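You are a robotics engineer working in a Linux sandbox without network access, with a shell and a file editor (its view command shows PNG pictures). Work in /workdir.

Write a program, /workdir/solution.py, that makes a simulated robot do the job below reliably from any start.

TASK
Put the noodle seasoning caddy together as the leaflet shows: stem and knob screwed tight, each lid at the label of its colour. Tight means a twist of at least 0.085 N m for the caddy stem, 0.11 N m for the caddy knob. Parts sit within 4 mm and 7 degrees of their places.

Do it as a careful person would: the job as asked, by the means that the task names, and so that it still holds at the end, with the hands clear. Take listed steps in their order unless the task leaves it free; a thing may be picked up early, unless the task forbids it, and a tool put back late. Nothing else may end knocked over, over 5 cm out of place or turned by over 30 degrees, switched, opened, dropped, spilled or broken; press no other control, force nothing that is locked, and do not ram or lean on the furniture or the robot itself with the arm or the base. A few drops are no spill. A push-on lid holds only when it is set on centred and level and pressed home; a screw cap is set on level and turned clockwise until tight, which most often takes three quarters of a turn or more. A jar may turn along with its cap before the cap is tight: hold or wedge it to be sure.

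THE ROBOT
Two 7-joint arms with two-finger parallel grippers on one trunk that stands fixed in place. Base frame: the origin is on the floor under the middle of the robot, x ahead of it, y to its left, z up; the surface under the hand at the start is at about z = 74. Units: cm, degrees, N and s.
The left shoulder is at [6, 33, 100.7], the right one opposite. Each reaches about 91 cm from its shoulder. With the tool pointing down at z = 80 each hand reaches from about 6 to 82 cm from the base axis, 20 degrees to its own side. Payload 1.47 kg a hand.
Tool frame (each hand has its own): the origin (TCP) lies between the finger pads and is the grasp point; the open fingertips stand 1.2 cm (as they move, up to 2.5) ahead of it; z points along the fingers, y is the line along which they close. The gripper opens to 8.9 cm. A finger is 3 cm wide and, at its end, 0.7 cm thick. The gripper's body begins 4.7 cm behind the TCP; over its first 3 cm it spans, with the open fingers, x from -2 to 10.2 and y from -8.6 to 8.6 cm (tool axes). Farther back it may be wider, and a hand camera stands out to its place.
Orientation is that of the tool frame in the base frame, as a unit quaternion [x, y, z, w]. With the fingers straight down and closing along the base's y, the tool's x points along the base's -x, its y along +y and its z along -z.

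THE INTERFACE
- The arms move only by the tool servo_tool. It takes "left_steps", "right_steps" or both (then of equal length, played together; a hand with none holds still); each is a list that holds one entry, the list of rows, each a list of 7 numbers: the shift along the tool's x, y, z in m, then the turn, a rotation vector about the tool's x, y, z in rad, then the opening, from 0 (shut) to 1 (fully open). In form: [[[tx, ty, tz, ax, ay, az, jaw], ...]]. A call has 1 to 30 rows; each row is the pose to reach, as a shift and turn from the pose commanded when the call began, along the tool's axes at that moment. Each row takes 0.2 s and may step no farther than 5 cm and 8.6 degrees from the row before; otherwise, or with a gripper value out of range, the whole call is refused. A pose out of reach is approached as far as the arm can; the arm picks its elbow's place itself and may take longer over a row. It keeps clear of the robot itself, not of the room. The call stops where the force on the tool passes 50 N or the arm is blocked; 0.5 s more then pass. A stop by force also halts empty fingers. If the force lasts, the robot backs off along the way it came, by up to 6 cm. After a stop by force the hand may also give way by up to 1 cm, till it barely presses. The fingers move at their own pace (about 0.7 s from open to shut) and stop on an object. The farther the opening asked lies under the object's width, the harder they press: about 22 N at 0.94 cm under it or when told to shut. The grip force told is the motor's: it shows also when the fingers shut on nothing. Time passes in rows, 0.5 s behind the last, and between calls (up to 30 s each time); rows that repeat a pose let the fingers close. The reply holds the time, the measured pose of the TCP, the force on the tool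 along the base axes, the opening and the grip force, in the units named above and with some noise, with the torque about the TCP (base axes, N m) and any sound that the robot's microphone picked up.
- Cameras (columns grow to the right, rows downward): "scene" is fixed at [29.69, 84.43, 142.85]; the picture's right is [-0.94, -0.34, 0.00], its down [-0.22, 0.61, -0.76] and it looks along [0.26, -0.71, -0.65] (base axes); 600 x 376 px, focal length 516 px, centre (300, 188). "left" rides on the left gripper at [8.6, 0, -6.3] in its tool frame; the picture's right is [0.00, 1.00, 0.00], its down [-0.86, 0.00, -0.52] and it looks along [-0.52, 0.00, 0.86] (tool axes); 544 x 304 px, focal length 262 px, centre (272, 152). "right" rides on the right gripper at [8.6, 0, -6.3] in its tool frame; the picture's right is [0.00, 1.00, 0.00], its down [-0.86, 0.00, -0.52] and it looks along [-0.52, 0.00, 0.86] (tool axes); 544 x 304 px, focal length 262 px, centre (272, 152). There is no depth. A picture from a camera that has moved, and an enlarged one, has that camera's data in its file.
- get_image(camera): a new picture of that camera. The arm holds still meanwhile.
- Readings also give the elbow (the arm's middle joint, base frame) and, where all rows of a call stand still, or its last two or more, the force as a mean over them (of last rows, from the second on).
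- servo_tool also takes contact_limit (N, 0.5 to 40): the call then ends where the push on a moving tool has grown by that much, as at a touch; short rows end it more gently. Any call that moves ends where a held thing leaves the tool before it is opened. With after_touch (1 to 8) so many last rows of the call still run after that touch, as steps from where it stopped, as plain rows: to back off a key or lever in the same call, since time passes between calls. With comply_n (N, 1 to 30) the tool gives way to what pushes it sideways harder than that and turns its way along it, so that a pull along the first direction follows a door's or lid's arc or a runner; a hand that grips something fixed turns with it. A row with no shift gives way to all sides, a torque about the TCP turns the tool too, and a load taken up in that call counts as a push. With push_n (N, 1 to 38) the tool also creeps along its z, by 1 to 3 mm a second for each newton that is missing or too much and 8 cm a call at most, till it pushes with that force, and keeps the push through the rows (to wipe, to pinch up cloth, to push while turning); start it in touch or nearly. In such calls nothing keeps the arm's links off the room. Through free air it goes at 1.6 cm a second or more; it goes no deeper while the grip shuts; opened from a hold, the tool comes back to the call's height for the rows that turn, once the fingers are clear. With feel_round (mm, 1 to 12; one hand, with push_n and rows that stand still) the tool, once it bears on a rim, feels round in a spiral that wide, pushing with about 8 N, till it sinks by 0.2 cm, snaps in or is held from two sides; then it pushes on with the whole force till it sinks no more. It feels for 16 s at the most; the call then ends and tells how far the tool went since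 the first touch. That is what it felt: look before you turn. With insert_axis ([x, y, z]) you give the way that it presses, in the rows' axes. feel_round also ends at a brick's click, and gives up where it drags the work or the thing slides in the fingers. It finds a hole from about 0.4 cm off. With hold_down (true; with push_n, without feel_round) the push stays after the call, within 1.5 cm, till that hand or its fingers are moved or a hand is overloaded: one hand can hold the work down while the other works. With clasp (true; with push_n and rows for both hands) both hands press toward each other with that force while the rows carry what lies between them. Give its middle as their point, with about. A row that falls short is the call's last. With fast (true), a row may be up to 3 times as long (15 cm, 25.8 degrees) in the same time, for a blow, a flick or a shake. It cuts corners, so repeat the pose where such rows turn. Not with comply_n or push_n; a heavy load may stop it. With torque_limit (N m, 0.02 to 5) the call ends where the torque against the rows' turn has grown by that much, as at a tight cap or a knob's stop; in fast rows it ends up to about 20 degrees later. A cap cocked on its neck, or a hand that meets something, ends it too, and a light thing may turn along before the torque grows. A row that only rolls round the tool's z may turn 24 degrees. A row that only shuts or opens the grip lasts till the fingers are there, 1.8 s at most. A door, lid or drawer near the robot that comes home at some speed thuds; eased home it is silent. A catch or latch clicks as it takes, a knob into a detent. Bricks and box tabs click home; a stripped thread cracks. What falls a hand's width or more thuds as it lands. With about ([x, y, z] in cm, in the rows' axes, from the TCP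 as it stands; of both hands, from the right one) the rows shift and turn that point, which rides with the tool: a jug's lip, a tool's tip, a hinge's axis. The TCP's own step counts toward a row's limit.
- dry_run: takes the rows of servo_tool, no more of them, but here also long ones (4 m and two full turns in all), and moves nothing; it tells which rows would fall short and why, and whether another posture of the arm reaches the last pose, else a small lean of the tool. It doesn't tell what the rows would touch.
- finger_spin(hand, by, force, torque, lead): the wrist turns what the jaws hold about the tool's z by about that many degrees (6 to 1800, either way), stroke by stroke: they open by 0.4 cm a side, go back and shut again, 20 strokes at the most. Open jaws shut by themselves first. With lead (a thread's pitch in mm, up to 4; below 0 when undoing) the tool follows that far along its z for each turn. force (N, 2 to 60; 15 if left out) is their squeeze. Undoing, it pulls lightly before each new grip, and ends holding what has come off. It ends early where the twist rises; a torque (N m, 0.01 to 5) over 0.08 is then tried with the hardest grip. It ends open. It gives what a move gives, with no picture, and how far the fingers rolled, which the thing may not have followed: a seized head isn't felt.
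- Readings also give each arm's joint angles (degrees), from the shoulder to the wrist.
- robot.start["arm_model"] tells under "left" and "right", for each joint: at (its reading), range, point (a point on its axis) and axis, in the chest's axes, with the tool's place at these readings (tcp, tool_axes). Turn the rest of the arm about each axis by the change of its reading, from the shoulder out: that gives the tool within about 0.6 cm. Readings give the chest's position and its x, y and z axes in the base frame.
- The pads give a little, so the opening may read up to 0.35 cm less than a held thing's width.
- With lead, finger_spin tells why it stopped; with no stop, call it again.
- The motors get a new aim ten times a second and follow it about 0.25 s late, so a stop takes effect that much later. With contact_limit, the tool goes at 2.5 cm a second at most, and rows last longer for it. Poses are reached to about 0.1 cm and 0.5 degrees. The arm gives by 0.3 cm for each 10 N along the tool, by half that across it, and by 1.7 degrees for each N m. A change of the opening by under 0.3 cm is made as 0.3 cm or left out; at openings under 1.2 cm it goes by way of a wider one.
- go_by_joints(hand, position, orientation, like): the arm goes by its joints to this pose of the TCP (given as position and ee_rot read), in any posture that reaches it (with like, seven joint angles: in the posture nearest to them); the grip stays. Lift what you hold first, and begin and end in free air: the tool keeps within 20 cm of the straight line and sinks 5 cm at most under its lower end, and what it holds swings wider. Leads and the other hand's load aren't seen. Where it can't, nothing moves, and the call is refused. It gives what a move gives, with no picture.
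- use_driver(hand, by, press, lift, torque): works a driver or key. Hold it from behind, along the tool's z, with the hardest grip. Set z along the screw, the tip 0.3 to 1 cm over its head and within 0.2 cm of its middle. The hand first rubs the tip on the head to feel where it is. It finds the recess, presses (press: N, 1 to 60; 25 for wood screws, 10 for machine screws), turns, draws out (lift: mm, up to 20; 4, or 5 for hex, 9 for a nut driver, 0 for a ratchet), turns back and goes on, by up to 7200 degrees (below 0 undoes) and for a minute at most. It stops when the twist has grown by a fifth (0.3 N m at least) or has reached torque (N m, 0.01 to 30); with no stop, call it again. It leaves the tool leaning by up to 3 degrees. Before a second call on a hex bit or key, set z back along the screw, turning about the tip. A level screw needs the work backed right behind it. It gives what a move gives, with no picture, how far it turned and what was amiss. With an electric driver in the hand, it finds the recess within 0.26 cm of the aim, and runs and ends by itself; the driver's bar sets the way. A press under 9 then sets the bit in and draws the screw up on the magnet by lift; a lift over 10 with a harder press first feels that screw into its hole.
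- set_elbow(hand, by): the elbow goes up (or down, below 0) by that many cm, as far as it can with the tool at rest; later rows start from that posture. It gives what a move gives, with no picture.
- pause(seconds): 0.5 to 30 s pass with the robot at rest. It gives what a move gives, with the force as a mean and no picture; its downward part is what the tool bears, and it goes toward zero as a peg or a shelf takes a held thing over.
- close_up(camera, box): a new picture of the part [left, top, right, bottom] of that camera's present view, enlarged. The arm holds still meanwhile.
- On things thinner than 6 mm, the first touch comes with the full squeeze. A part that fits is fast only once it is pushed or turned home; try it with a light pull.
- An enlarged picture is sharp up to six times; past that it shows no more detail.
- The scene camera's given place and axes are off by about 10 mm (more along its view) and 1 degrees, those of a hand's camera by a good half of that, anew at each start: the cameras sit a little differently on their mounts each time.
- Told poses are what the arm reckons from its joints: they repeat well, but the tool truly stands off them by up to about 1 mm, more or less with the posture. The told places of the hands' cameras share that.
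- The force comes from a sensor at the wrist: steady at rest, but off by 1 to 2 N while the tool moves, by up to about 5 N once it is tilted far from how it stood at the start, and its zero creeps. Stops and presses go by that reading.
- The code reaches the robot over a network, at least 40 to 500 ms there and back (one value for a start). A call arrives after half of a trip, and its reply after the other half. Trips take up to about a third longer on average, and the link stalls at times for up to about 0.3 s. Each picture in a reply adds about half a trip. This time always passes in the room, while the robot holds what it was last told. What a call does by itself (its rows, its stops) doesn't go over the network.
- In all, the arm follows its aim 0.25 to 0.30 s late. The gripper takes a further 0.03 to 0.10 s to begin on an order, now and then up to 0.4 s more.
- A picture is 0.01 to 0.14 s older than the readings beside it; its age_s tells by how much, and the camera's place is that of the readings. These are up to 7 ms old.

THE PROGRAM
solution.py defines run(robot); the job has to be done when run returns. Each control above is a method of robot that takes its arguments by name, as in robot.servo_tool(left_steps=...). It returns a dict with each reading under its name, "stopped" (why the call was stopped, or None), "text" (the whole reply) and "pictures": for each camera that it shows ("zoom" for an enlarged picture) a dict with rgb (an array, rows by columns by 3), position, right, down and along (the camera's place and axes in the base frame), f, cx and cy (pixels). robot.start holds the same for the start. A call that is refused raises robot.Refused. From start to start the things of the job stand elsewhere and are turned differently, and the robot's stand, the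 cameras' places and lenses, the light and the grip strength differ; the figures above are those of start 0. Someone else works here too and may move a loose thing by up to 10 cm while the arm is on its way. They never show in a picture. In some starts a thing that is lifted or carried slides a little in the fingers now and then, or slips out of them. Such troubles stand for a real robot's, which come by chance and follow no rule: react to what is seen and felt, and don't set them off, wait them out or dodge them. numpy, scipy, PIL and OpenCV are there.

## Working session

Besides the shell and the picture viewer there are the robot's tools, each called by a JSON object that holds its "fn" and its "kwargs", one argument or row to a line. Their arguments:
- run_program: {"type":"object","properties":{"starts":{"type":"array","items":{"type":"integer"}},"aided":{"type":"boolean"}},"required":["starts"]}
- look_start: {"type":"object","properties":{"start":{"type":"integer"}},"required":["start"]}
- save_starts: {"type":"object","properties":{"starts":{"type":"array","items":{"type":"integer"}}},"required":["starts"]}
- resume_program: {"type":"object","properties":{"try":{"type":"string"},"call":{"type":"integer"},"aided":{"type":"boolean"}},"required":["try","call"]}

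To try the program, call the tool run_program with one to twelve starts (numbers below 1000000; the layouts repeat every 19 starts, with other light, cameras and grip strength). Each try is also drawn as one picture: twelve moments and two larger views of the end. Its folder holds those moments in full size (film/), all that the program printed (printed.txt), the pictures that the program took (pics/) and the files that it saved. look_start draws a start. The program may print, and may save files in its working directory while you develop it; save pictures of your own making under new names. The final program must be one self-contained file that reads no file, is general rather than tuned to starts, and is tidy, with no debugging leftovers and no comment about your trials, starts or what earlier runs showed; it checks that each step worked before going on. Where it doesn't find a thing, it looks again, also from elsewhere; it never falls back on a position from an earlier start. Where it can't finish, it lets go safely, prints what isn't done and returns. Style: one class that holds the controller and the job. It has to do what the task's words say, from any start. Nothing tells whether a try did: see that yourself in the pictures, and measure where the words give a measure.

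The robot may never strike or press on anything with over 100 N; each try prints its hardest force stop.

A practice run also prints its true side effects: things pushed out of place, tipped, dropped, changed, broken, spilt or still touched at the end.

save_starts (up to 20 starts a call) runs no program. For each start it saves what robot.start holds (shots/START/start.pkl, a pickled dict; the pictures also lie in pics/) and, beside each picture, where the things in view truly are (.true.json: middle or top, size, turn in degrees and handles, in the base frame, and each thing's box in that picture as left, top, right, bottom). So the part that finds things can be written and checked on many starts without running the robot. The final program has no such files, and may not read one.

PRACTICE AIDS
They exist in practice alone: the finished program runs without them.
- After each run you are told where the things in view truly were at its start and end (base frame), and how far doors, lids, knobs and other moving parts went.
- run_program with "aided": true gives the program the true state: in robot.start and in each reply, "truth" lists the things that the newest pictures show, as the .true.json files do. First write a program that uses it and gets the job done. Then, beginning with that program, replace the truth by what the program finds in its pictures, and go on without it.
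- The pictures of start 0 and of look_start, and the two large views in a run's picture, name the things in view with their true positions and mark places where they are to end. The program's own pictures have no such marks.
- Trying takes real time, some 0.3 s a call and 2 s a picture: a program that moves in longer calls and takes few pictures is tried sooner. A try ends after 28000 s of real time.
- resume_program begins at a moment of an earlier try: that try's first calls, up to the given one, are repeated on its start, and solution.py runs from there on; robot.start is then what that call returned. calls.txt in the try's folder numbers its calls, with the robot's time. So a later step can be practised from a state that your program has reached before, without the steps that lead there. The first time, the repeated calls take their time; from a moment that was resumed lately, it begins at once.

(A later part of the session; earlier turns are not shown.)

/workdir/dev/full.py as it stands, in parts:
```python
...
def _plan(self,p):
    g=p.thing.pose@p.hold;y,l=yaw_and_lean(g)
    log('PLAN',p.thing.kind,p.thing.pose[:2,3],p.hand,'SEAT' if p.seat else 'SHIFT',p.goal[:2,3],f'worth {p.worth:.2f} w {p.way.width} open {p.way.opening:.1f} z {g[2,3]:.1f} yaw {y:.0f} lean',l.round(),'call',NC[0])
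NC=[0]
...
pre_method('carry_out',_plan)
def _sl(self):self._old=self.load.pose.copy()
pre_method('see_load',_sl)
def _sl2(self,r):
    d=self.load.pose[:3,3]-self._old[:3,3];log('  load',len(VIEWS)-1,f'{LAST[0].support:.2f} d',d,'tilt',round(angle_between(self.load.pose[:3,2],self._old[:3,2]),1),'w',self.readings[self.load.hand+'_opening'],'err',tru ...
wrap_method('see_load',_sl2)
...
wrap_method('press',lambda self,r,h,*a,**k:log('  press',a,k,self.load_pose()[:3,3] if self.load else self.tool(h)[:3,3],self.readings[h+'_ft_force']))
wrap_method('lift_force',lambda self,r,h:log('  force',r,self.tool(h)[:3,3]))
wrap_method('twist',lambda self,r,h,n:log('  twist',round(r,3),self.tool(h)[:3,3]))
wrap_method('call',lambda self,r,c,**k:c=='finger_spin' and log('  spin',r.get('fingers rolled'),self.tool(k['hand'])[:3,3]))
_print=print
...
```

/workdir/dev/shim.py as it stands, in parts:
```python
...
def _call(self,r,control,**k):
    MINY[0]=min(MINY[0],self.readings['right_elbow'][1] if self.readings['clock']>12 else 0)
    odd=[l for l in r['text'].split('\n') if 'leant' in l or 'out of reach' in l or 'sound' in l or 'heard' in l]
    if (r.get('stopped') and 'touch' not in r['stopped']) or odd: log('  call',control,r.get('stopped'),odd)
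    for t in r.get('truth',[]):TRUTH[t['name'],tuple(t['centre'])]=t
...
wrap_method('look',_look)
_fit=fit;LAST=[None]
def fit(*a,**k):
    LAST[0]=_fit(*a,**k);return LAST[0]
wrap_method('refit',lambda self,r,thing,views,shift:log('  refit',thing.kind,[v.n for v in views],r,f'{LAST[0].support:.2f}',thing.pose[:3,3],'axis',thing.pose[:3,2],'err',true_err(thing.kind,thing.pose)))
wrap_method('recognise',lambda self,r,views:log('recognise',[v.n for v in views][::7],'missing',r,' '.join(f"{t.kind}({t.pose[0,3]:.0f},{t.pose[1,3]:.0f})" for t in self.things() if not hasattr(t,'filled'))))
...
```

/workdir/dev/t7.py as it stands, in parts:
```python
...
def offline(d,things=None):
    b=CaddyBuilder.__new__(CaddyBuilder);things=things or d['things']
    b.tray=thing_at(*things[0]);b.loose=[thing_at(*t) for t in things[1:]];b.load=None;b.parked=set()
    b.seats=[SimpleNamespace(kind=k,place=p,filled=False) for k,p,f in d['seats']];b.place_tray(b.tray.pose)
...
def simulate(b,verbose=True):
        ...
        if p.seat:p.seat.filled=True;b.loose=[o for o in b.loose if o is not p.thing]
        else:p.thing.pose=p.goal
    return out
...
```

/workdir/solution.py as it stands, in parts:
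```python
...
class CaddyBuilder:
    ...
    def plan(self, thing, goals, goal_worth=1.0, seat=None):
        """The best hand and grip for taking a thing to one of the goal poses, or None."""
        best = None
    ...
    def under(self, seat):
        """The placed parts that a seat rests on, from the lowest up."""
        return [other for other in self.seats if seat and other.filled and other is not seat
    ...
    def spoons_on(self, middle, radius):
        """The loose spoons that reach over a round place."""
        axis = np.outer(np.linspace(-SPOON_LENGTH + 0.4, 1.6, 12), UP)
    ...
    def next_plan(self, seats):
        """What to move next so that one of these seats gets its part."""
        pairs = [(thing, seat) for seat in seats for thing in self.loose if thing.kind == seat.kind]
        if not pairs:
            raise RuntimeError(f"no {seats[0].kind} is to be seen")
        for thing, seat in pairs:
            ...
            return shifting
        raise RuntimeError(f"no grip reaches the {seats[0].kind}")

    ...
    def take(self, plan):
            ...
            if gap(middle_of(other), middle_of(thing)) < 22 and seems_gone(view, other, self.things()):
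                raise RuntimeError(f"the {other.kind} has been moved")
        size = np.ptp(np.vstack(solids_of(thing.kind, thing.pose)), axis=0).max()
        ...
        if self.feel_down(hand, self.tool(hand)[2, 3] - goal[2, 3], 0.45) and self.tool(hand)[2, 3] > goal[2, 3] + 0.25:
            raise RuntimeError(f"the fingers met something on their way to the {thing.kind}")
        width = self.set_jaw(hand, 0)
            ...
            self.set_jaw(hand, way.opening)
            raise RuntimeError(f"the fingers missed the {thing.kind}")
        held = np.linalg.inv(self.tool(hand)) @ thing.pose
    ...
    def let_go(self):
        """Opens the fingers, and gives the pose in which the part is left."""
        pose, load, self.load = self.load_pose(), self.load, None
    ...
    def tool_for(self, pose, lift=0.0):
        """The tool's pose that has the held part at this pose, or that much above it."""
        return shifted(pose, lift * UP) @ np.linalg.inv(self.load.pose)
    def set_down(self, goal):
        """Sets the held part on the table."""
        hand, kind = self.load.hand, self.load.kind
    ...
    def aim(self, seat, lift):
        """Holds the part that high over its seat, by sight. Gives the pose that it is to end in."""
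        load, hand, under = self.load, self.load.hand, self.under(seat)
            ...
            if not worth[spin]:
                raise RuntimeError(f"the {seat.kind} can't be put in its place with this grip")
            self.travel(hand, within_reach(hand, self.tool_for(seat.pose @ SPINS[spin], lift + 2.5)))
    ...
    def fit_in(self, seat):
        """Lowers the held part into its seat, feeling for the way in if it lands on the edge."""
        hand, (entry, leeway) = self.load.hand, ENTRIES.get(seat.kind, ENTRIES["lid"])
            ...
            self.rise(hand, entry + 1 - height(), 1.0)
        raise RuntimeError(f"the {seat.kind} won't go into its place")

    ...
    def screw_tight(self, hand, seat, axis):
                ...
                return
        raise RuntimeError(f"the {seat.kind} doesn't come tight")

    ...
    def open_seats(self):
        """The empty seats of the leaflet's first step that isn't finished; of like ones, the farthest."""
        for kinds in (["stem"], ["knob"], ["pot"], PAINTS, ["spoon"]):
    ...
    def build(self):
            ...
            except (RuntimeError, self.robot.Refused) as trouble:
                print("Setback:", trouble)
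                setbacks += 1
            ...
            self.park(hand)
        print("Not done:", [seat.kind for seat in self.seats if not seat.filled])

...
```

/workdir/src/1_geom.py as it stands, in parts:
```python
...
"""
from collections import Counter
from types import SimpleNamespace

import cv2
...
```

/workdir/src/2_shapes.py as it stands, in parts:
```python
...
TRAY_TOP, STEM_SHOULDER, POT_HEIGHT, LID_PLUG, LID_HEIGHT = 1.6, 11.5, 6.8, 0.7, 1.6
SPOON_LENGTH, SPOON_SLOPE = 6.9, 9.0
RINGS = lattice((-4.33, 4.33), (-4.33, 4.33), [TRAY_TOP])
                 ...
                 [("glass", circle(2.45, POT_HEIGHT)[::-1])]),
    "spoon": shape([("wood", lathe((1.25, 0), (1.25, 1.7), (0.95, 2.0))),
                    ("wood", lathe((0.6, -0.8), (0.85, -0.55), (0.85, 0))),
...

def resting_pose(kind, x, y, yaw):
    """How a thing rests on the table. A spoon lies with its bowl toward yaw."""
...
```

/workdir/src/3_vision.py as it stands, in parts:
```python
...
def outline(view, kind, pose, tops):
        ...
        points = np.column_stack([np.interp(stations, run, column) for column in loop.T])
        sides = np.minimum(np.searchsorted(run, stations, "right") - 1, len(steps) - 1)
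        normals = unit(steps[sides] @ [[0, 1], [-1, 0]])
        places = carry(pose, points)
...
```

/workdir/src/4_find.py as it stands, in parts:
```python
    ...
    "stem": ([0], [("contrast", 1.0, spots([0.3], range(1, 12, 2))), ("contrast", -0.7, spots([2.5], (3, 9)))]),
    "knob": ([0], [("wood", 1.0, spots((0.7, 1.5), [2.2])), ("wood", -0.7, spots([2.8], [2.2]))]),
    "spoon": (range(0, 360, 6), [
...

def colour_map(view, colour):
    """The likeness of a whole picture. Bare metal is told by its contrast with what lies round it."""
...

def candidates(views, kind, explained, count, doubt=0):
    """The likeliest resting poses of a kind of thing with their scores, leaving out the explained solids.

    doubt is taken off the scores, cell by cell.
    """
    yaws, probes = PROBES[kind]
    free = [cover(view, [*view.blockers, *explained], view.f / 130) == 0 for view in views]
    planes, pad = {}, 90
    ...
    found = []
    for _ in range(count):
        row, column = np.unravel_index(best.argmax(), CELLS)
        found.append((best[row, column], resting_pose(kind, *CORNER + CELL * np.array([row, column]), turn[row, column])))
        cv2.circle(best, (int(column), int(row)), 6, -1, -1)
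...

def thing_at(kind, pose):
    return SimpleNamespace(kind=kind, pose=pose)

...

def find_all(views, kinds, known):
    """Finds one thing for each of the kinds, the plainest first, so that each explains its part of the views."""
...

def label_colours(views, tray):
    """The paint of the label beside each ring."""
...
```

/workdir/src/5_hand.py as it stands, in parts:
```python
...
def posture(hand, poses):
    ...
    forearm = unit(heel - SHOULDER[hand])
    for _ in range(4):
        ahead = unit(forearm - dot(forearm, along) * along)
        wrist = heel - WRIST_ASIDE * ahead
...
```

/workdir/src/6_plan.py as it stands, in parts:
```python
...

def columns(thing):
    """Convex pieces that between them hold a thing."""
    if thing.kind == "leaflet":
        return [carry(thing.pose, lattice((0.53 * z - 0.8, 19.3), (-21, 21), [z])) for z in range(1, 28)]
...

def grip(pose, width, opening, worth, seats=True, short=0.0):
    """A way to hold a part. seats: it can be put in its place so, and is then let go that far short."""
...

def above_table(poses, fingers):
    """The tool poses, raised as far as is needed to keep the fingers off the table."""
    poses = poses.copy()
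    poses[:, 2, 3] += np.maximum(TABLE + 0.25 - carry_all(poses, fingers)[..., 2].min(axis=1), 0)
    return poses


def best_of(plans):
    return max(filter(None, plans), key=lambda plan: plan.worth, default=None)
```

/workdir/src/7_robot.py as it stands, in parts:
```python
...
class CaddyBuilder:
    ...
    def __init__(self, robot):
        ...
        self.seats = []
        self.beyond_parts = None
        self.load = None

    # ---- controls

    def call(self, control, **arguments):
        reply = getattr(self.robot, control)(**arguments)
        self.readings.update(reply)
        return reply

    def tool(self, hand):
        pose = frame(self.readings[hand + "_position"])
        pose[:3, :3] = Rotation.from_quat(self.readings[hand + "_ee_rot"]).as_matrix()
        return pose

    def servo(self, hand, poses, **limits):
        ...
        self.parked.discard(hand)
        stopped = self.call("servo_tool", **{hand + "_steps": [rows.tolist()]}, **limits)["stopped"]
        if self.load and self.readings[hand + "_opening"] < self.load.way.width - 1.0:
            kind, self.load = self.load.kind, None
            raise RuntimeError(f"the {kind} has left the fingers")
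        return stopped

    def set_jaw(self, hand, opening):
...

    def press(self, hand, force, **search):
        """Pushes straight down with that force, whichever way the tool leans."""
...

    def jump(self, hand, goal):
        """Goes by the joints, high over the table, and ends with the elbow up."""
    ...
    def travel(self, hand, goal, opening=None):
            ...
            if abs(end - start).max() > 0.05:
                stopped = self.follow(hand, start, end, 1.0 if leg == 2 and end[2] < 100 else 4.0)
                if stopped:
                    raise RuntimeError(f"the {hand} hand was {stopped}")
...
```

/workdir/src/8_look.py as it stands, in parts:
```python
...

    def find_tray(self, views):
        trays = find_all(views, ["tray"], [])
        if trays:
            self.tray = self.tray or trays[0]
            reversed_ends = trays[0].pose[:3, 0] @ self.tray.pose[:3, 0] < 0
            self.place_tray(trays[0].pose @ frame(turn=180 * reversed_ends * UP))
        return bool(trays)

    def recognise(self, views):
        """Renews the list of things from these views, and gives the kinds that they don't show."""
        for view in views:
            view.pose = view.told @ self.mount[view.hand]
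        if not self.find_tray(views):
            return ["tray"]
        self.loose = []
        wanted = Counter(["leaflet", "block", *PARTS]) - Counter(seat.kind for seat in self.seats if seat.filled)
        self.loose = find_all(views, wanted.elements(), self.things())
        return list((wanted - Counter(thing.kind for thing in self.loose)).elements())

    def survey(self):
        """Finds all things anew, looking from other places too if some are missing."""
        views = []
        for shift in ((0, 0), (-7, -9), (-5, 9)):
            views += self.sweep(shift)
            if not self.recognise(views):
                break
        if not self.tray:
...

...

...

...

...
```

View /workdir/v/a.png

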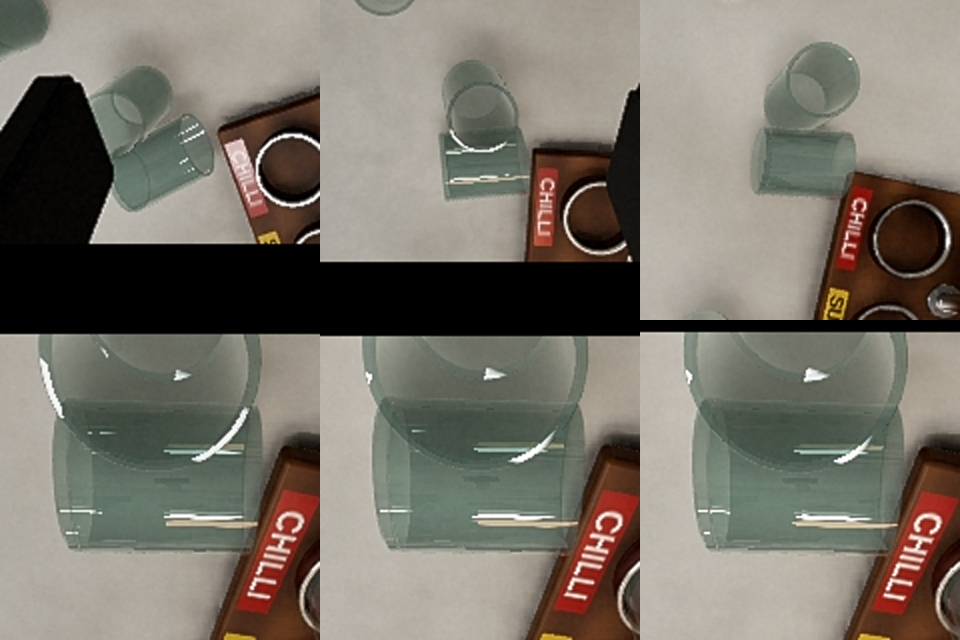

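```bash
cd /workdir && python - <<'E'
p='src/2_shapes.py';s=open(p).read()
s=s.replace('SPOON_LENGTH, SPOON_SLOPE = 6.9, 9.0','SPOON_LENGTH, SPOON_HEAD = 6.9, 2.0')
s=s.replace('lathe((1.25, 0), (1.25, 1.7), (0.95, 2.0))','lathe((1.25, 0), (1.25, 1.7), (0.95, SPOON_HEAD))')
a=s.index('def resting_pose')
s=s[:a]+'''# How a part lies on its side: the height of its origin, and how steeply its axis rises.
# A lid doesn't stay so, but tips over to stand the right way up.
LYING = {"spoon": (1.24, 9), "stem": (1.42, -3), "knob": (1.8, 0), "pot": (2.7, 0), **dict.fromkeys(PAINTS, (3.2, 15))}
STANCES = {"spoon": ["lying"], "stem": ["standing", "lying"], "knob": ["standing", "lying", "upturned"],
           "pot": ["standing", "lying", "upturned"], **dict.fromkeys(PAINTS, ["standing", "upturned"])}


def corners_of(kind):
    return np.vstack([solid for _, solid in SHAPES[kind].solids])


def turned_over(kind):
    """The half turn that swaps a part's two ends."""
    return frame(corners_of(kind)[:, 2].max() * UP, (180, 0, 0))


def resting_pose(kind, stance, x=0, y=0, yaw=0):
    """How a thing rests on the table. One that lies has its lower end toward yaw."""
    pose = frame((x, y, TABLE), yaw * UP)
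    if stance == "lying":
        height, slope = LYING[kind]
        return pose @ frame(height * UP, (0, slope - 90, 0))
    return pose @ turned_over(kind) if stance == "upturned" else pose


def stance_of(thing):
    if thing.kind == "spoon" or abs(thing.pose[2, 2]) < 0.7:
        return "lying"
    return "standing" if thing.pose[2, 2] > 0 else "upturned"

'''
open(p,'w').write(s)

p='src/4_find.py';s=open(p).read()
s=s.replace('''    "knob": ([0], [("wood", 1.0''','''    "lying stem": (range(0, 360, 4), [
        ("contrast", 0.8, np.vstack([lattice(range(-11, 1), [0], [1.2]), lattice([-0.2], (-1, 1), [1.4])])),
        ("contrast", -0.8, np.vstack([lattice(range(-11, 1, 2), (-2.4, 2.4), [1]), lattice((-15, 2.5), [0], [1])]))]),
    "knob": ([0], [("wood", 1.0''')
s=s.replace('''def colour_map(view, colour):''','''def caddy_probes(seats):
    """Probes for a tray whose labels are known, and which these parts may partly hide."""
    lids = [seat for seat in seats if seat.kind in PAINTS]
    return range(0, 360, 3), [
        ("wood", 0.3, lattice([-8.2, 0, 8.2], [-6, 0, 6], [TRAY_TOP])), PROBES["tray"][1][-1],
        *((lid.kind, 0.2, label + lattice((-3, -1, 1, 3), (-0.6, 0.6), [0])) for lid, label in zip(lids, LABELS)),
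        *((lid.kind, 0.2, carry(lid.place, spots([2], [LID_HEIGHT]))) for lid in lids if lid.filled)]


def colour_map(view, colour):''')
s=s.replace('''def candidates(views, kind, explained, count, doubt=0):
    """The likeliest resting poses of a kind of thing with their scores, leaving out the explained solids.

    doubt is taken off the scores, cell by cell.
    """
    yaws, probes = PROBES[kind]
''','''def candidates(views, yaws, probes, explained=(), doubt=0):
    """The scores and places (x, y, yaw) that suit the probes best, leaving out the explained solids.

    doubt is taken off the scores, cell by cell.
    """
''')
s=s.replace('''    for _ in range(count):
        row, column''','''    for _ in range(4):
        row, column''')
s=s.replace('''resting_pose(kind, *CORNER + CELL * np.array([row, column]), turn[row, column])))''','''(*CORNER + CELL * np.array([row, column]), turn[row, column])))''')
s=s.replace('''def thing_at(kind, pose):
    return SimpleNamespace(kind=kind, pose=pose)''','''def thing_at(kind, pose, checked=False):
    """checked: it is known for sure how the thing stands or lies."""
    return SimpleNamespace(kind=kind, pose=pose, checked=checked)''')
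a=s.index('def find_all');b=s.index('def label_colours')
s=s[:a]+'''def sliding(thing, shift):
    """How a thing may have moved on the table. The turn of a round part that stands doesn't show."""
    turn = {"tray": 5, "block": 4, "leaflet": 2}.get(thing.kind, 10 * (stance_of(thing) == "lying"))
    return on_table(shift, turn * shift)


def find_all(views, kinds, known, refuted, upset):
    """Finds one thing for each of the kinds, the plainest first, so that each explains its part of the views.

    refuted holds earlier finds that a close look didn't bear out. upset: parts may have fallen over.
    """
    found = []
    for kind in sorted(kinds, key=PLAINEST.index):
        explained = hiders_of(None, known + found)
        doubt = unlikely(known + found) if kind in ("knob", "stem", "spoon") else 0
        doubt += sum(0.3 * (outside([thing.pose[:3, 3]]) < 3) for thing in refuted if thing.kind == kind)
        sought = [(kind, STANCES.get(kind, ["standing"])[0])] + [("lying stem", "lying")] * (upset and kind == "stem")
        guesses = [(score, thing_at(kind, resting_pose(kind, stance, *place))) for name, stance in sought
                   for score, place in candidates(views, *PROBES[name], explained, doubt)]
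        least = max(0.2, 0.65 * max(score for score, _ in guesses))
        fits = [(score, fit(views, kind, guess.pose, sliding(guess, 0.4), explained))
                for score, guess in guesses if score > least]
        score, best = max(fits, key=lambda pair: pair[0] * (pair[1].support + 0.1), default=(0, None))
        if best and (best.support > 0.3 or upset and kind in STANCES):
            found.append(thing_at(kind, best.pose))
    return found


def mouth_is_lighter(views, pose):
    """Whether a pot's open end, seen through less glass, is where this pose has it."""
    lead = 0.0
    for view in views:
        ends = [project(view, carry(pose, spots((0.5, 1.2, 1.9), [z]))) for z in (0, POT_HEIGHT)]
        if in_picture(view, np.array(ends)).all():
            floor, mouth = (np.median(view.rgb[(*pixels.round().astype(int).T[::-1], 0)]) for pixels in ends)
            lead += mouth - floor
    return lead >= 0


def identify(views, thing, hiders):
    """Finds how a part rests by trying all its stances round its rough place. It may be propped up by something."""
    kind, fits = thing.kind, []
    for stance in STANCES[kind]:
        yaws = [bearing(-thing.pose[:3, 2])] if kind == "spoon" else range(0, 360, 30) if stance == "lying" else [0]
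        for yaw in yaws:
            guess = thing_at(kind, resting_pose(kind, stance, yaw=yaw))
            guess.pose = shifted(guess.pose, (middle_of(thing) - middle_of(guess)) * (1, 1, 0))
            fits.append(fit(views, kind, guess.pose, sliding(guess, 0.5 if kind == "spoon" else 0.9), hiders))
    flat = thing_at(kind, max(fits, key=lambda match: match.support).pose)
    result = fit(views, kind, flat.pose, sliding(flat, 0.15), hiders)
    if kind == "spoon":
        tilting = np.vstack([sliding(flat, 0.15), [0, 0, 0, *5 * flat.pose[:3, 1]]])
        result = fit(views, kind, fit(views, kind, result.pose, tilting, hiders).pose, tilting, hiders)
    free = fit(views, kind, fit(views, kind, result.pose, anyhow(0.5, 6), hiders).pose, anyhow(0.2, 3), hiders)
    if free.support > result.support + 0.15:
        result = free
    if kind == "pot" and not mouth_is_lighter(views, result.pose):
        result.pose = result.pose @ turned_over(kind)
    return result


'''+s[b:]
open(p,'w').write(s)

p='src/6_plan.py';s=open(p).read()
s=s.replace('''

def columns(thing):''','''
# For each part that has fallen: where the fingertips take it, along the table from its origin and above the table.
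FALLEN_GRIPS = {("stem", "lying"): (-8.0, 0.2), ("knob", "lying"): (-2.2, 0.9), ("knob", "upturned"): (0, 0.4),
                ("pot", "lying"): (-4.6, 1.7), ("pot", "upturned"): (0, 3.6),
                **{(paint, "upturned"): (0, 0.2) for paint in PAINTS}}
QUARTER_TURN = {"upturned": "lying", "lying": "standing"}


def columns(thing):''')
a=s.index('def grip(');b=s.index('def best_of')
s=s[:a]+'''def above_table(poses, fingers):
    """The tool poses, raised as far as is needed to keep the fingers off the table."""
    poses = poses.copy()
    poses[..., 2, 3] += np.maximum(TABLE + 0.25 - (poses[..., 2, :3] @ fingers.T).min(axis=-1) - poses[..., 2, 3], 0)
    return poses


def grip(pose, width, slack, worth, seats=False, short=0.0):
    """A way to hold a part. seats: it can be put in its place so, and is then let go that far short."""
    return SimpleNamespace(pose=pose, width=width, opening=width + slack, worth=worth - 0.15 * (slack <= 1),
                           seats=seats, short=short, fingers=finger_points(width + slack, width))


def standing_grips(kind):
    width, heights = STANDING_GRIPS[kind]
    return [grip(pinch((height + 0.012 * abs(lean)) * UP, width, lean), width, slack,
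                 1 - 0.008 * abs(lean) - 0.08 * rank, lean == 0 or kind not in TWISTS)
            for rank, height in enumerate(heights) for lean in (0, 8, -8, 16, -16, 26, -26) for slack in (2.2, 1.0)]


def fallen_grips(kind, stance):
    """With the hand leaning well over, a part can be given a quarter turn; other grips only move it."""
    width, (along, height) = STANDING_GRIPS[kind][0], FALLEN_GRIPS[kind, stance]
    leans = (50, 58, 64, 42, 34, 0, 18, -18) + (-50, -58, -64, -42, -34) * (stance == "upturned")
    rest = np.linalg.inv(resting_pose(kind, stance))
    return [grip(rest @ above_table(pinch(np.array([along, 0, TABLE + height]), width, lean, turn, side),
                                    finger_points(width)),
                 width, slack, 1 - 0.002 * abs(abs(lean) - 50) - 0.015 * abs(side))
            for lean in leans for turn in (0, 180) for side in (0, 12, -12) for slack in (2.2, 1.0)]


def spoon_grips():
    """By the head with the hand leaning well over, to be turned upright; by head or shank; by the head's two ends."""
    ways = [(-1.2, 2.5, lean, 0, side) for lean in (40, 50, 32) for side in (0, 8, -8)]
    ways += [(x, width, lean, turn, side) for x, width in ((-0.9, 2.5), (2.8, 0.3), (4.0, 0.3)) for turn in (0, 180)
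             for lean in (0, 12, -12, 25, -25, -40) for side in (0, 10, -10, 19, -19)]
    rest, grips = np.linalg.inv(resting_pose("spoon", "lying")), []
    for x, width, lean, turn, side in ways:
        fingers = finger_points(width)
        pose = rest @ above_table(pinch(np.array([x, 0, TABLE]), width, lean, turn, side), fingers)
        seats, short = lean > 30, 0.2 - carry(pose, fingers)[:, 2].min()
        worth = 1 - 0.01 * abs(side) - 0.005 * abs(lean - 40 * seats) - 0.1 * max(x, 0)
        grips += [grip(pose, width, slack, worth, seats, short) for slack in (1.8, 0.9)]
    return grips + [
        grip(rest @ frame((-0.56, 0, TABLE + 1.42), (side, 0, 0)) @ tool_pose((0, aside, fingertip(2.8)), turn),
             2.8, 1.6, 0.7 - 0.004 * abs(side) - 0.1 * abs(aside))
        for turn in (90, -90) for side in (0, 12, -12, 24, -24, 34, -34) for aside in (0, 0.7, -0.7)]


@cache
def grips_for(kind, stance):
    """All ways to hold a part that rests so, best first."""
    if kind == "spoon":
        grips = spoon_grips()
    else:
        grips = standing_grips(kind) if stance == "standing" else fallen_grips(kind, stance)
    return sorted(grips, key=lambda way: -way.worth)


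def sides(stance):
    """The turns about its axis under which a part offers the same grips."""
    return SPINS[:1] if stance == "lying" else SPINS


'''+s[b:]
open(p,'w').write(s)
p='src/1_geom.py';s=open(p).read()
s=s.replace('from collections import Counter\n','from collections import Counter\nfrom functools import cache\n')
open(p,'w').write(s)
p='src/3_vision.py';s=open(p).read()
s=s.replace('''        sides = np.minimum(np.searchsorted(run, stations, "right") - 1, len(steps) - 1)
        normals = unit(steps[sides] @''','''        edges = np.minimum(np.searchsorted(run, stations, "right") - 1, len(steps) - 1)
        normals = unit(steps[edges] @''')
open(p,'w').write(s)

p='src/7_robot.py';s=open(p).read()
s=s.replace('''        self.beyond_parts = None
        self.load = None
''','''        self.beyond_parts = None
        self.load = None
        self.setbacks = 0
        self.refuted = []
        self.misses = Counter()
''')
s=s.replace('''        self.readings.update(reply)
        return reply
''','''        self.readings.update(reply)
        load = self.load
        if load and ("left the tool" in (reply.get("stopped") or "")
                     or self.readings[load.hand + "_opening"] < load.way.width - 1.0):
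            self.load = None
            raise RuntimeError(f"the {load.kind} has left the fingers")
        return reply
''')
s=s.replace('''        stopped = self.call("servo_tool", **{hand + "_steps": [rows.tolist()]}, **limits)["stopped"]
        if self.load and self.readings[hand + "_opening"] < self.load.way.width - 1.0:
            kind, self.load = self.load.kind, None
            raise RuntimeError(f"the {kind} has left the fingers")
        return stopped
''','''        return self.call("servo_tool", **{hand + "_steps": [rows.tolist()]}, **limits)["stopped"]
''')
a=s.index('    def press(');b=s.index('    def jump(')
s=s[:a]+'''    def press(self, hand, force):
        """Pushes straight down with that force, whichever way the tool leans."""
        if angle_between(self.tool(hand)[:3, 2], -UP) < 10:
            self.servo(hand, [self.tool(hand)] * 5, push_n=force)
        else:
            self.feel_down(hand, 0.8, 0.06, force - 2)

    def wiggle_in(self, hand):
        """Feels round under a light push till what bears on an edge sinks in."""
        tool = self.tool(hand)
        self.servo(hand, [tool] * 5, push_n=8, feel_round=3, insert_axis=(-tool[2, :3]).tolist())

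'''+s[b:]
s=s.replace('''                stopped = self.follow(hand, start, end, 1.0 if leg == 2 and end[2] < 100 else 4.0)
''','''                among_things = leg != 1 and min(start[2], end[2]) < 100
                stopped = self.follow(hand, start, end, 1.0 if among_things else 4.0)
''')
open(p,'w').write(s)

p='src/8_look.py';s=open(p).read()
a=s.index('    def find_tray');b=s.index('    def survey')
s=s[:a]+'''    def find_tray(self, views):
        """Finds the tray where it was, or else anywhere, with the parts that it holds."""
        if self.seats and self.refit(self.tray, views, 0.4):
            return True
        placed = [seat for seat in self.seats if seat.filled]
        fits = []
        for _, place in candidates(views, *caddy_probes(self.seats) if self.seats else PROBES["tray"]):
            guess = thing_at("tray", resting_pose("tray", "standing", *place))
            hiders = [solid for seat in placed for solid in solids_of(seat.kind, guess.pose @ seat.place)]
            fits.append(fit(views, "tray", guess.pose, sliding(guess, 0.4), hiders))
        best = max(fits, key=lambda match: match.support)
        if best.support > 0.4:
            self.tray = self.tray or thing_at("tray", best.pose)
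            self.place_tray(best.pose)
        return best.support > 0.4

    def recognise(self, views):
        """Renews the list of things from these views, and gives the kinds that they don't show."""
        for view in views:
            view.pose = view.told @ self.mount[view.hand]
        if not self.find_tray(views):
            return ["tray"]
        wanted = Counter(["leaflet", "block", *PARTS]) - Counter(seat.kind for seat in self.seats if seat.filled)
        sure, self.loose = [thing for thing in self.loose if thing.checked], []
        for thing in find_all(views, wanted.elements(), self.things(), self.refuted, self.setbacks > 0):
            same = [old for old in sure if old.kind == thing.kind and gap(middle_of(old), middle_of(thing)) < 0.7]
            self.loose.append(same[0] if same else thing)
        return list((wanted - Counter(thing.kind for thing in self.loose)).elements())

'''+s[b:]
s=s.replace('''        self.beyond_parts = outside([middle_of(thing) for thing in self.things()])
''','''        self.beyond_parts = outside([middle_of(thing) for thing in self.things()])
        for thing in self.loose:
            thing.checked = thing.kind != "spoon"
''')
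a=s.index('        turn = {"spoon": 8');b=s.index('        if result.support < 0.4:')
s=s[:a]+'''        result = fit(views, thing.kind, thing.pose, sliding(thing, shift), hiders)
'''+s[b:]
s=s.replace('''            views.append(self.look(hand, middle, 6.5))
''','''            views.append(self.look(hand, middle, 8.5 if thing.kind == "stem" else 6.5))
''')
s=s.replace('''        if not self.refit(thing, views, 0.5):
            raise RuntimeError(f"the {thing.kind} isn't where it was")
''','''        result = identify(views, thing, hiders_of(thing, self.things()))
        if result.support < 0.4:
            self.refuted.append(thing)
            raise RuntimeError(f"the {thing.kind} isn't where it seemed to be")
        thing.pose, thing.checked = result.pose, True
''')
a=s.index('        axes, lever = ');b=s.index('        if result.support < 0.3:\n            raise RuntimeError(f"the {load.kind} doesn')
s=s[:a]+'''        axes, lever = tool[:3, :3].T, pose[:3, 3] - carry(tool, (0, 0, 1.5))
        slides, turns = np.hstack([axes * [[0.2], [0.08], [0.2]], 0 * axes]), axes * [[0.6], [2.5], [0.6]]
        freedoms = np.vstack([slides, np.hstack([np.cross(np.radians(turns), lever), turns])])
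        result = fit([view], load.kind, pose, freedoms if load.kind == "spoon" else slides)
        if result.support < 0.8:
            starts = [fit([view], load.kind, shifted(pose, -sunk * UP), freedoms[[0, 2, 4]] * spread).pose
                      for sunk in (0, 0.7, 1.4, 2.1) for spread in (1, 3)]
            slid = max((fit([view], load.kind, start, freedoms) for start in starts), key=lambda match: match.support)
            result = slid if slid.support > result.support + 0.1 else result
'''+s[b:]
a=s.index('    def see_tray')
s=s[:a]+'''    def see_tray(self, hand):
        """Follows the tray, which shifts as it is worked on and may have been moved."""
        view = self.look(hand)
        view.blockers += solids_of(self.load.kind, self.load_pose())
        if not self.find_tray([view]):
            raise RuntimeError("the tray isn't where it was")

'''
s=s.replace('''        hiders = hiders_of(thing, self.things())
        if self.load:
            hiders += solids_of(self.load.kind, self.load_pose())
        result''','''        hiders = hiders_of(thing, self.things())
        if self.load:
            hiders += solids_of(self.load.kind, self.load_pose())
        result''')
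open(p,'w').write(s)
E
cat > src/9_job.py <<'E'
    # ---- planning

    def plan(self, thing, goals, goal_worth=1.0, seat=None):
        """The best hand and grip for taking a thing to one of the goal poses, or None."""
        best, stance = None, stance_of(thing)
        for hand in HANDS:
            sky = self.room(hand, thing, *self.under(seat))
            for way in grips_for(thing.kind, stance):
                enough, worth = best.worth if best else 0, way.worth * 0.6 ** self.misses[id(way)]
                if worth <= enough or seat and not way.seats:
                    continue
                taking = merits(hand, above_table(thing.pose @ sides(stance) @ way.pose, way.fingers), way.fingers, sky)
                if worth * taking.max() <= enough:
                    continue
                ends = shifted(goals, way.short * bool(seat) * UP) @ way.pose
                putting = goal_worth * merits(hand, ends if seat else above_table(ends, way.fingers), way.fingers, sky)
                worth *= taking.max() * putting.max()
                if worth > enough:
                    best = SimpleNamespace(worth=worth, hand=hand, way=way, thing=thing, seat=seat,
                                           side=SPINS[taking.argmax()], goal=goals[putting.argmax()])
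        return best

    def under(self, seat):
        """The placed parts that a seat rests on, from the lowest up."""
        return [other for other in self.seats if seat and other.filled and other is not seat
                and gap(other.place[:, 3], seat.place[:, 3]) < 1]

    def free_places(self, thing, stance):
        """Poses on the table for a thing, each with its worth by the room round it and the way to it."""
        cells = np.argwhere(self.beyond_parts[::10, ::10] == 0) * 10
        poses = np.array([resting_pose(thing.kind, stance, *CORNER + CELL * cell, yaw)
                          for cell in cells for yaw in (range(0, 360, 30) if stance == "lying" else [0])])
        footprint = carry_all(poses, corners_of(thing.kind)[::4])[..., :2]
        bare = (self.room("left")[0] < TABLE + 0.2).astype(np.uint8)
        room = FINE * cv2.distanceTransform(bare, cv2.DIST_L2, 3)[tuple(((footprint - FINE_CORNER) / FINE).astype(int).T)]
        beyond = self.beyond_parts[tuple(((footprint - CORNER) / CELL).astype(int).clip(0, np.array(CELLS) - 1).T)]
        distances = np.linalg.norm(poses[:, :3, 3] - thing.pose[:3, 3], axis=1)
        worth = ramp(room.min(axis=0), 0.7, 4) * (beyond.max(axis=0) < 2) * (1 - 0.006 * distances)
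        return poses[worth > 0], worth[worth > 0]

    def plan_moving(self, thing, stance):
        """A plan for setting a thing down in that stance, at a place from which it can well be taken on."""
        poses, worth = self.free_places(thing, stance)
        if len(poses) and stance in STANCES[thing.kind]:
            way, sky = grips_for(thing.kind, stance)[0], self.room("left", thing)
            worth *= 0.05 + np.max([merits("left", poses @ side @ way.pose, way.fingers, sky)
                                    for side in sides(stance)[::6]], axis=0)
        spins = sides(stance)[::3]
        best = np.argsort(-worth)[:240 // len(spins)]
        goals = (poses[best, None] @ spins).reshape(-1, 4, 4)
        return self.plan(thing, goals, np.repeat(worth[best], len(spins))) if len(best) else None

    def plan_advance(self, thing, seat):
        """A plan for seating a part, or for turning it toward upright if it has fallen."""
        if stance_of(thing) == STANCES[thing.kind][0]:
            return self.plan(thing, seat.pose @ SPINS, seat=seat)
        return self.plan_moving(thing, QUARTER_TURN[stance_of(thing)])

    def plan_shifting(self, things):
        for thing in things:
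            if not thing.checked:
                self.inspect(thing)
        return best_of(self.plan_moving(thing, stance_of(thing)) for thing in things)

    def spoons_on(self, middle, radius):
        """The loose spoons that reach over a round place."""
        axis = np.outer(np.linspace(-SPOON_LENGTH + 0.4, 1.6, 12), UP)
        return [thing for thing in self.loose if thing.kind == "spoon"
                and min(gap(point, middle) for point in carry(thing.pose, axis)) < radius]

    def next_plan(self, seats):
        """What to move next so that one of these seats gets its part."""
        kinds = {seat.kind for seat in seats}
        for thing in self.loose:
            if not thing.checked and thing.kind in STANCES and (thing.kind != "spoon" or "spoon" in kinds):
                self.inspect(thing)
        parts = [thing for thing in self.loose if thing.kind in kinds]
        if not parts:
            raise RuntimeError(f"no {seats[0].kind} is to be seen")
        covered = [(middle_of(part), STANDING_GRIPS[part.kind][0] / 2) for part in parts if part.kind != "spoon"]
        clearing = self.plan_shifting([spoon for place in covered for spoon in self.spoons_on(*place)])
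        if clearing:
            return clearing
        direct = best_of(self.plan_advance(part, seat) for part in parts for seat in seats if part.kind == seat.kind)
        if direct and direct.worth > 0.3:
            return direct
        shifting = self.plan_shifting(parts)
        if direct and not (shifting and shifting.worth > 2 * direct.worth and "spoon" in kinds):
            return direct
        neighbours = [thing for thing in self.loose if thing.kind in STANCES and thing.kind not in kinds
                      and min(gap(middle_of(thing), middle_of(part)) for part in parts) < 11]
        plan = shifting or self.plan_shifting(neighbours)
        if not plan:
            raise RuntimeError(f"no grip reaches the {seats[0].kind}")
        return plan

    # ---- handling

    def take(self, plan):
        """Picks a part up. Gives up, to plan anew, if a last close look shows that there is no room for the grip."""
        hand, way, thing = plan.hand, plan.way, plan.thing
        thing.pose = thing.pose @ plan.side
        self.travel(hand, within_reach(hand, shifted(thing.pose @ way.pose, HOVER * UP)), way.opening)
        view = self.look(hand)
        for other in self.things():
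            if gap(middle_of(other), middle_of(thing)) < 22 and seems_gone(view, other, self.things()):
                other.checked = False
                raise RuntimeError(f"the {other.kind} has been moved")
        thing.checked = False
        size = np.ptp(corners_of(thing.kind), axis=0).max()
        if not self.refit(thing, [self.look(hand, middle_of(thing), 1.5 + size / 2)], 0.4):
            raise RuntimeError(f"the {thing.kind} isn't where it was")
        goal = above_table(thing.pose @ way.pose, way.fingers)
        if not hand_clearance(hand, goal[None], way.fingers, self.room(hand, thing))[0]:
            thing.checked = True
            return False
        self.settle(hand, shifted(goal, 0.6 * HOVER * UP), (0, 0, 2))
        if self.feel_down(hand, self.tool(hand)[2, 3] - goal[2, 3], 0.45) and self.tool(hand)[2, 3] > goal[2, 3] + 0.25:
            self.misses[id(way)] += 1
            raise RuntimeError(f"the fingers met something on their way to the {thing.kind}")
        if not -0.5 < self.set_jaw(hand, 0) - way.width < 0.4:
            self.misses[id(way)] += way.width != STANDING_GRIPS.get(thing.kind, [0])[0]
            self.set_jaw(hand, way.opening)
            raise RuntimeError(f"the fingers missed the {thing.kind}")
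        self.loose = [other for other in self.loose if other is not thing]
        self.load = SimpleNamespace(hand=hand, kind=thing.kind, way=way, origin=thing.pose,
                                    pose=np.linalg.inv(self.tool(hand)) @ thing.pose)
        return True

    def let_go(self):
        """Opens the fingers, and gives the pose in which the part is left."""
        pose, load, self.load = self.load_pose(), self.load, None
        self.set_jaw(load.hand, load.way.width + 1.0)
        return pose

    def tool_for(self, pose, lift=0.0):
        """The tool's pose that has the held part at this pose, or that much above it."""
        return shifted(pose, lift * UP) @ np.linalg.inv(self.load.pose)

    def set_down(self, goal):
        """Sets the held part on the table."""
        hand, kind = self.load.hand, self.load.kind
        self.travel(hand, within_reach(hand, self.tool_for(goal, 4)))
        self.see_load()
        self.move(hand, self.tool_for(goal, 1.2), 1.0)
        self.feel_down(hand, 1.5, force=3.0)
        x, y = self.let_go()[:2, 3]
        self.loose.append(thing_at(kind, shifted(goal, (x - goal[0, 3], y - goal[1, 3], 0))))
        self.rise(hand, HOVER, 1.5)

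    def best_spin(self, seat, spin):
        """Which way round the held part goes in most easily. The way chosen before is kept if it will do."""
        load = self.load
        tools = self.tool_for(seat.pose @ SPINS, load.way.short)
        worth = merits(load.hand, tools, load.way.fingers, self.room(load.hand, *self.under(seat)))
        if seat.kind in TWISTS:
            worth *= ramp(abs(posture(load.hand, tools).roll - 110), 150, 0)
        if not worth.any():
            raise RuntimeError(f"the {seat.kind} can't be put in its place with this grip")
        return worth.argmax() if spin is None or worth[spin] < 0.5 * worth.max() else spin

    def aim(self, seat, lift):
        """Holds the part that high over its seat, by sight. Gives the pose that it is to end in."""
        hand, spin = self.load.hand, None
        for _ in range(4):
            spin = self.best_spin(seat, spin)
            self.travel(hand, within_reach(hand, self.tool_for(seat.pose @ SPINS[spin], lift + 2.5)))
            self.see_load()
            if seat.kind != "spoon":
                self.see_tray(hand)
            if gap(self.load_pose()[:, 3], seat.pose[:, 3]) < 1.5 and angle_between(self.load_pose()[:3, 2], UP) < 3:
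                break
        goal = seat.pose @ SPINS[spin]
        if seat.kind == "spoon":
            self.move(hand, self.tool_for(goal, lift + 0.3), 1.0)
            self.see_load()
        if seat.kind in ("knob", "spoon"):
            base = self.under(seat)[-1]
            if self.refit(base, [self.look(hand, seat.pose[:3, 3], 4.5)], 0.12 if seat.kind == "knob" else 0.3):
                goal[:2, 3] = base.pose[:2, 3]
            elif seat.kind == "spoon":
                raise RuntimeError(f"the {base.kind} lid isn't where it was")
        self.settle(hand, self.tool_for(goal, lift), carry(self.load.pose, corners_of(seat.kind)[:, 2].min() * UP))
        return goal

    def fit_in(self, seat):
        """Lowers the held part into its seat, feeling for the way in if it lands on the edge."""
        hand, (entry, leeway) = self.load.hand, ENTRIES.get(seat.kind, ENTRIES["lid"])
        for attempt in range(3):
            floor = self.aim(seat, entry + 0.6)[2, 3] + self.load.way.short

            def height():
                return self.load_pose()[2, 3] - floor

            if seat.kind == "spoon":
                self.feel_down(hand, height(), 0.25, 2.5)
            else:
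                self.feel_down(hand, height() + 0.5)
                if height() > leeway or attempt:
                    self.wiggle_in(hand)
                self.press(hand, 5 if seat.kind in TWISTS else 9)
            if height() < leeway:
                return
            self.rise(hand, entry + 1 - height(), 1.0)
        raise RuntimeError(f"the {seat.kind} won't go into its place")

    def screw_tight(self, seat):
        """Gives the held part its first turn, spins it down its thread, and tries it with a measured twist."""
        hand, way, needed = self.load.hand, self.load.way, TWISTS[seat.kind]
        axis, self.load = frame((*self.load_pose()[:2, 3], seat.pose[2, 3] + 0.5)), None
        self.servo(hand, [axis @ frame(turn=-angle * UP) @ np.linalg.inv(axis) @ self.tool(hand)
                          for angle in range(8, 241, 8)], push_n=5)
        self.set_jaw(hand, way.width + 0.8)
        self.settle(hand, tool_pose(carry(axis, way.pose[:3, 3]), yaw_and_lean(self.tool(hand))[0]))
        for _ in range(6):
            if abs(self.set_jaw(hand, 0) - way.width) > 0.5:
                break
            stopped = self.call("finger_spin", hand=hand, by=1080, force=15, torque=1.2 * needed, lead=1)["stopped"]
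            self.jaw[hand] = self.readings[hand + "_opening"]
            if stopped and self.twist(hand, 1.6 * needed) > 1.25 * needed:
                return
        raise RuntimeError(f"the {seat.kind} doesn't come tight")

    def twist(self, hand, torque):
        """Turns the part clockwise up to that torque, bearing down so that the tray stays. Gives the torque reached."""
        here, opening = self.tool(hand), self.jaw[hand]
        if posture(hand, here).roll < -100:
            self.move(hand, here @ frame(turn=-90 * UP))
        self.set_jaw(hand, 0)
        self.rise(hand, -0.25)
        rest, reached = self.readings[hand + "_moment"][2], 0.0
        for _ in range(30):
            self.servo(hand, [self.tool(hand) @ frame(turn=1.5 * UP)] * 2)
            reached = max(reached, self.readings[hand + "_moment"][2] - rest)
            if reached > torque:
                break
        self.set_jaw(hand, opening)
        return reached

    def push_home(self, hand, seat):
        """Presses on a spoon's head with the shut fingers, and feels by its height whether it is home."""
        self.rise(hand, 4.5, 1.5)
        self.set_jaw(hand, 0)
        points = carry(self.tool(hand), finger_points(0))
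        tip = points[points[:, 2] < points[:, 2].min() + 0.15].mean(axis=0) * (1, 1, 0) + points[:, 2].min() * UP
        top = self.under(seat)[-1].pose[:3, 3] + (LID_HEIGHT + SPOON_HEAD) * UP
        home = shifted(self.tool(hand), top - tip)
        self.settle(hand, shifted(home, 1.6 * UP))
        self.feel_down(hand, 2.4)
        if self.tool(hand)[2, 3] > home[2, 3] + 0.25:
            self.wiggle_in(hand)
        if abs(self.tool(hand)[2, 3] - home[2, 3]) > 0.45:
            raise RuntimeError("the spoon isn't home")

    def carry_out(self, plan):
        hand, seat = plan.hand, plan.seat
        if not self.take(plan):
            return
        if not seat:
            self.set_down(plan.goal)
            return
        self.fit_in(seat)
        if seat.kind in TWISTS:
            self.screw_tight(seat)
        else:
            self.let_go()
        if seat.kind == "spoon":
            self.push_home(hand, seat)
        seat.filled = True
        self.rise(hand, HOVER, 1.5)

    # ---- the whole job

    def free_hands(self):
        """Puts back what is held, and opens any fingers that may still be on something."""
        if self.load:
            self.set_down(self.load.origin)
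        for hand in HANDS:
            if self.jaw[hand] == 0:
                self.set_jaw(hand, self.readings[hand + "_opening"] + 1.0)

    def open_seats(self):
        """The empty seats of the leaflet's first step that isn't finished; of like ones, the farthest."""
        for kinds in (["stem"], ["knob"], ["pot"], PAINTS, ["spoon"]):
            seats = [seat for seat in self.seats if seat.kind in kinds and not seat.filled]
            seats.sort(key=lambda seat: -gap(seat.pose[:, 3], SHOULDER["left"]))
            if seats:
                return seats[:1] if len(kinds) == 1 else seats
        return []

    def work(self):
        """Looks where everything is, and goes on with the job from there."""
        self.free_hands()
        views = self.survey()
        if not self.seats:
            for hand in HANDS:
                self.calibrate(hand)
            self.recognise(views)
            self.lay_out_seats(views)
        for _ in range(40):
            if not self.open_seats():
                return
            self.carry_out(self.next_plan(self.open_seats()))

    def build(self):
        while self.setbacks < 8:
            try:
                self.work()
                break
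            except (RuntimeError, self.robot.Refused) as trouble:
                print("Setback:", trouble)
                self.setbacks += 1
        for hand in HANDS:
            self.park(hand)
        print("Not done:", [seat.kind for seat in self.seats if not seat.filled])


def run(robot):
    CaddyBuilder(robot).build()
E
python - <<'E'
p='/workdir/dev/full.py';s=open(p).read()
s=s.replace('g=p.thing.pose@p.hold;','g=p.thing.pose@p.side@p.way.pose;').replace("log('PLAN',p.thing.kind,","log('PLAN',p.thing.kind,stance_of(p.thing)[:4],")
s=s.replace("wrap_method('lift_force',lambda self,r,h:log('  force',r,self.tool(h)[:3,3]))","""wrap_method('wiggle_in',lambda self,r,h:log('  wiggle',self.load_pose()[:3,3] if self.load else self.tool(h)[:3,3],self.readings[h+'_ft_force']))
wrap_method('inspect',lambda self,r,t:log('  inspect',t.kind,len(VIEWS)-1,stance_of(t),t.pose[:3,3],'axis',t.pose[:3,2],f'{IDS[0].support:.2f}','err',true_err(t.kind,t.pose)))
_id=identify;IDS=[None]
def identify(*a):
    IDS[0]=_id(*a);return IDS[0]
def _ph(self,r,h,seat):
    log('  home',round(carry(self.tool(h),finger_points(0))[:,2].min()-85.3,2),self.readings[h+'_ft_force'])
wrap_method('push_home',_ph)
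_c=CaddyBuilder.call
def _cc(self,c,**k):
    l=self.load
    try:return _c(self,c,**k)
    except RuntimeError:
        log('DROP',l.kind,'from',l.origin[:3,3],'at',(self.tool(l.hand)@l.pose)[:3,3],'open',self.readings[l.hand+'_opening'],self.readings['stopped'],[x for x in self.readings['text'].split('\\n') if 'thud' in x]);raise
CaddyBuilder.call=_cc""")
s=s.replace("f'{LAST[0].support:.2f} d'","f'{SUP[0]:.2f} d'").replace("def _sl(self):self._old=self.load.pose.copy()","SUP=[0]\ndef _sl(self):self._old=self.load.pose.copy();ALL.clear()")
s=s.replace("    d=self.load.pose[:3,3]-self._old","    SUP[0]=[f.support for f in ALL if np.allclose(f.pose,self.load_pose())][0]\n    d=self.load.pose[:3,3]-self._old")
open(p,'w').write(s)
p='/workdir/dev/shim.py';s=open(p).read()
s=s.replace("LAST[0]=_fit(*a,**k);return LAST[0]","LAST[0]=_fit(*a,**k);ALL.append(LAST[0]);del ALL[:-30];return LAST[0]").replace("LAST=[None]","LAST=[None];ALL=[]")
s=s.replace("'leant' in l or 'out of reach' in l or","'leant' in l or ('out of reach' in l and control!='set_elbow') or").replace("'touch' not in r['stopped']","'as much as was asked' not in r['stopped'] and 'sank' not in r['stopped']")
s=s.replace("thing.pose[:3,3],'axis',thing.pose[:3,2],'err'","thing.pose[:3,3],'err'")
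open(p,'w').write(s)
p='/workdir/dev/t7.py';s=open(p).read()
s=s.replace("b.parked=set()","b.parked=set();b.misses=Counter()").replace("g=p.thing.pose@p.hold","g=p.thing.pose@p.side@p.way.pose")
s=s.replace("else:p.thing.pose=p.goal","else:p.thing.pose=p.goal if stance_of(thing_at(p.thing.kind,p.goal)) in STANCES[p.thing.kind] else frame((*p.goal[:2,3],74))")
open(p,'w').write(s)
E
./mk.sh dev/shim.py dev/full.py && python -c "import solution" && export OMP_NUM_THREADS=1; (python dev/t11.py 0 1 2 3 7 8 > /tmp/a.txt 2>&1 &  python dev/t11.py 10 12 14 15 16 > /tmp/b.txt 2>&1; wait); cat /tmp/a.txt /tmp/b.txt
```

```text
0 16 st:100 kn:100 po:79 po:79 po:78 po:53 re:99 bl:99 ye:93 gr:82 spR:80 sp>:83 sp:89 sp>:96 sp:97 sp>R:32 sp:94 9
1 16 st:100 kn:100 po:79 po:79 po:72 po:62 grR:93 bl:93 ye:92 re:88 sp>Rs:60 sp:89 sp>:28 sp:86 sp>R:18 sp:90 sp>R:25 sp:88 11
2 16 st:100 kn:93 po:79 po:79 po:78 po:53 bl:93 reR:93 ye:91 gr:91 spR:92 spR:48 sp>:66 sp:87 sp>R:34 sp:77 6
3 16 st:100 kn:94 po:79 po:79 po:79 po:54 sp>:28 gr:95 bl:93 reR:93 ye:92 sp:93 sp:72 sp:59 sp>R:83 sp:86 5
7 16 stR:100 kn:100 po:79 po:79 po:79 po:52 sp>:39 gr:99 reR:93 ye:93 blR:87 sp:83 spR:47 sp>:78 sp:91 sp>s:60 sp:89 9
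8 16 st:100 kn:100 po:79 po:79 po:73 po:59 gr:96 ye:88 bl:85 re:85 spR:75 sp>:66 sp:88 sp>:51 sp:89 sp>s:16 sp:89 9
10 16 st:100 kn:93 po:79 po:79 po:76 po:57 bl:99 ye:93 grR:92 re:81 sp:79 sp:76 sp>R:54 sp:84 sp>s:13 sp:83 8
12 16 st>:93 st:100 kn:100 po:79 po:79 po:71 po:63 bl:98 grR:94 ye:93 re:88 sp:90 sp>:93 sp:95 spR:89 sp>:50 sp:96 7
14 16 st:100 kn:100 poR:79 po:79 po:79 po:47 gr:99 re:99 ye:93 blR:86 sp:92 sp>Rs:48 sp:92 sp>R:67 sp:92 sp>R:44 sp:91 9
15 16 st>R:77 st:100 kn:100 po:79 po:79 po:69 po:69 sp>s:38 bl:100 re:94 ye:93 gr:92 sp:88 spR:84 sp:82 sp>R:74 sp:93 7
16 16 stR:100 kn:95 po:79 po:79 po:77 poR:62 grR:99 bl:98 re:94 ye:93 spR:65 sp>:77 sp:85 sp>R:52 sp:87 sp>R:39 sp:85 10
```

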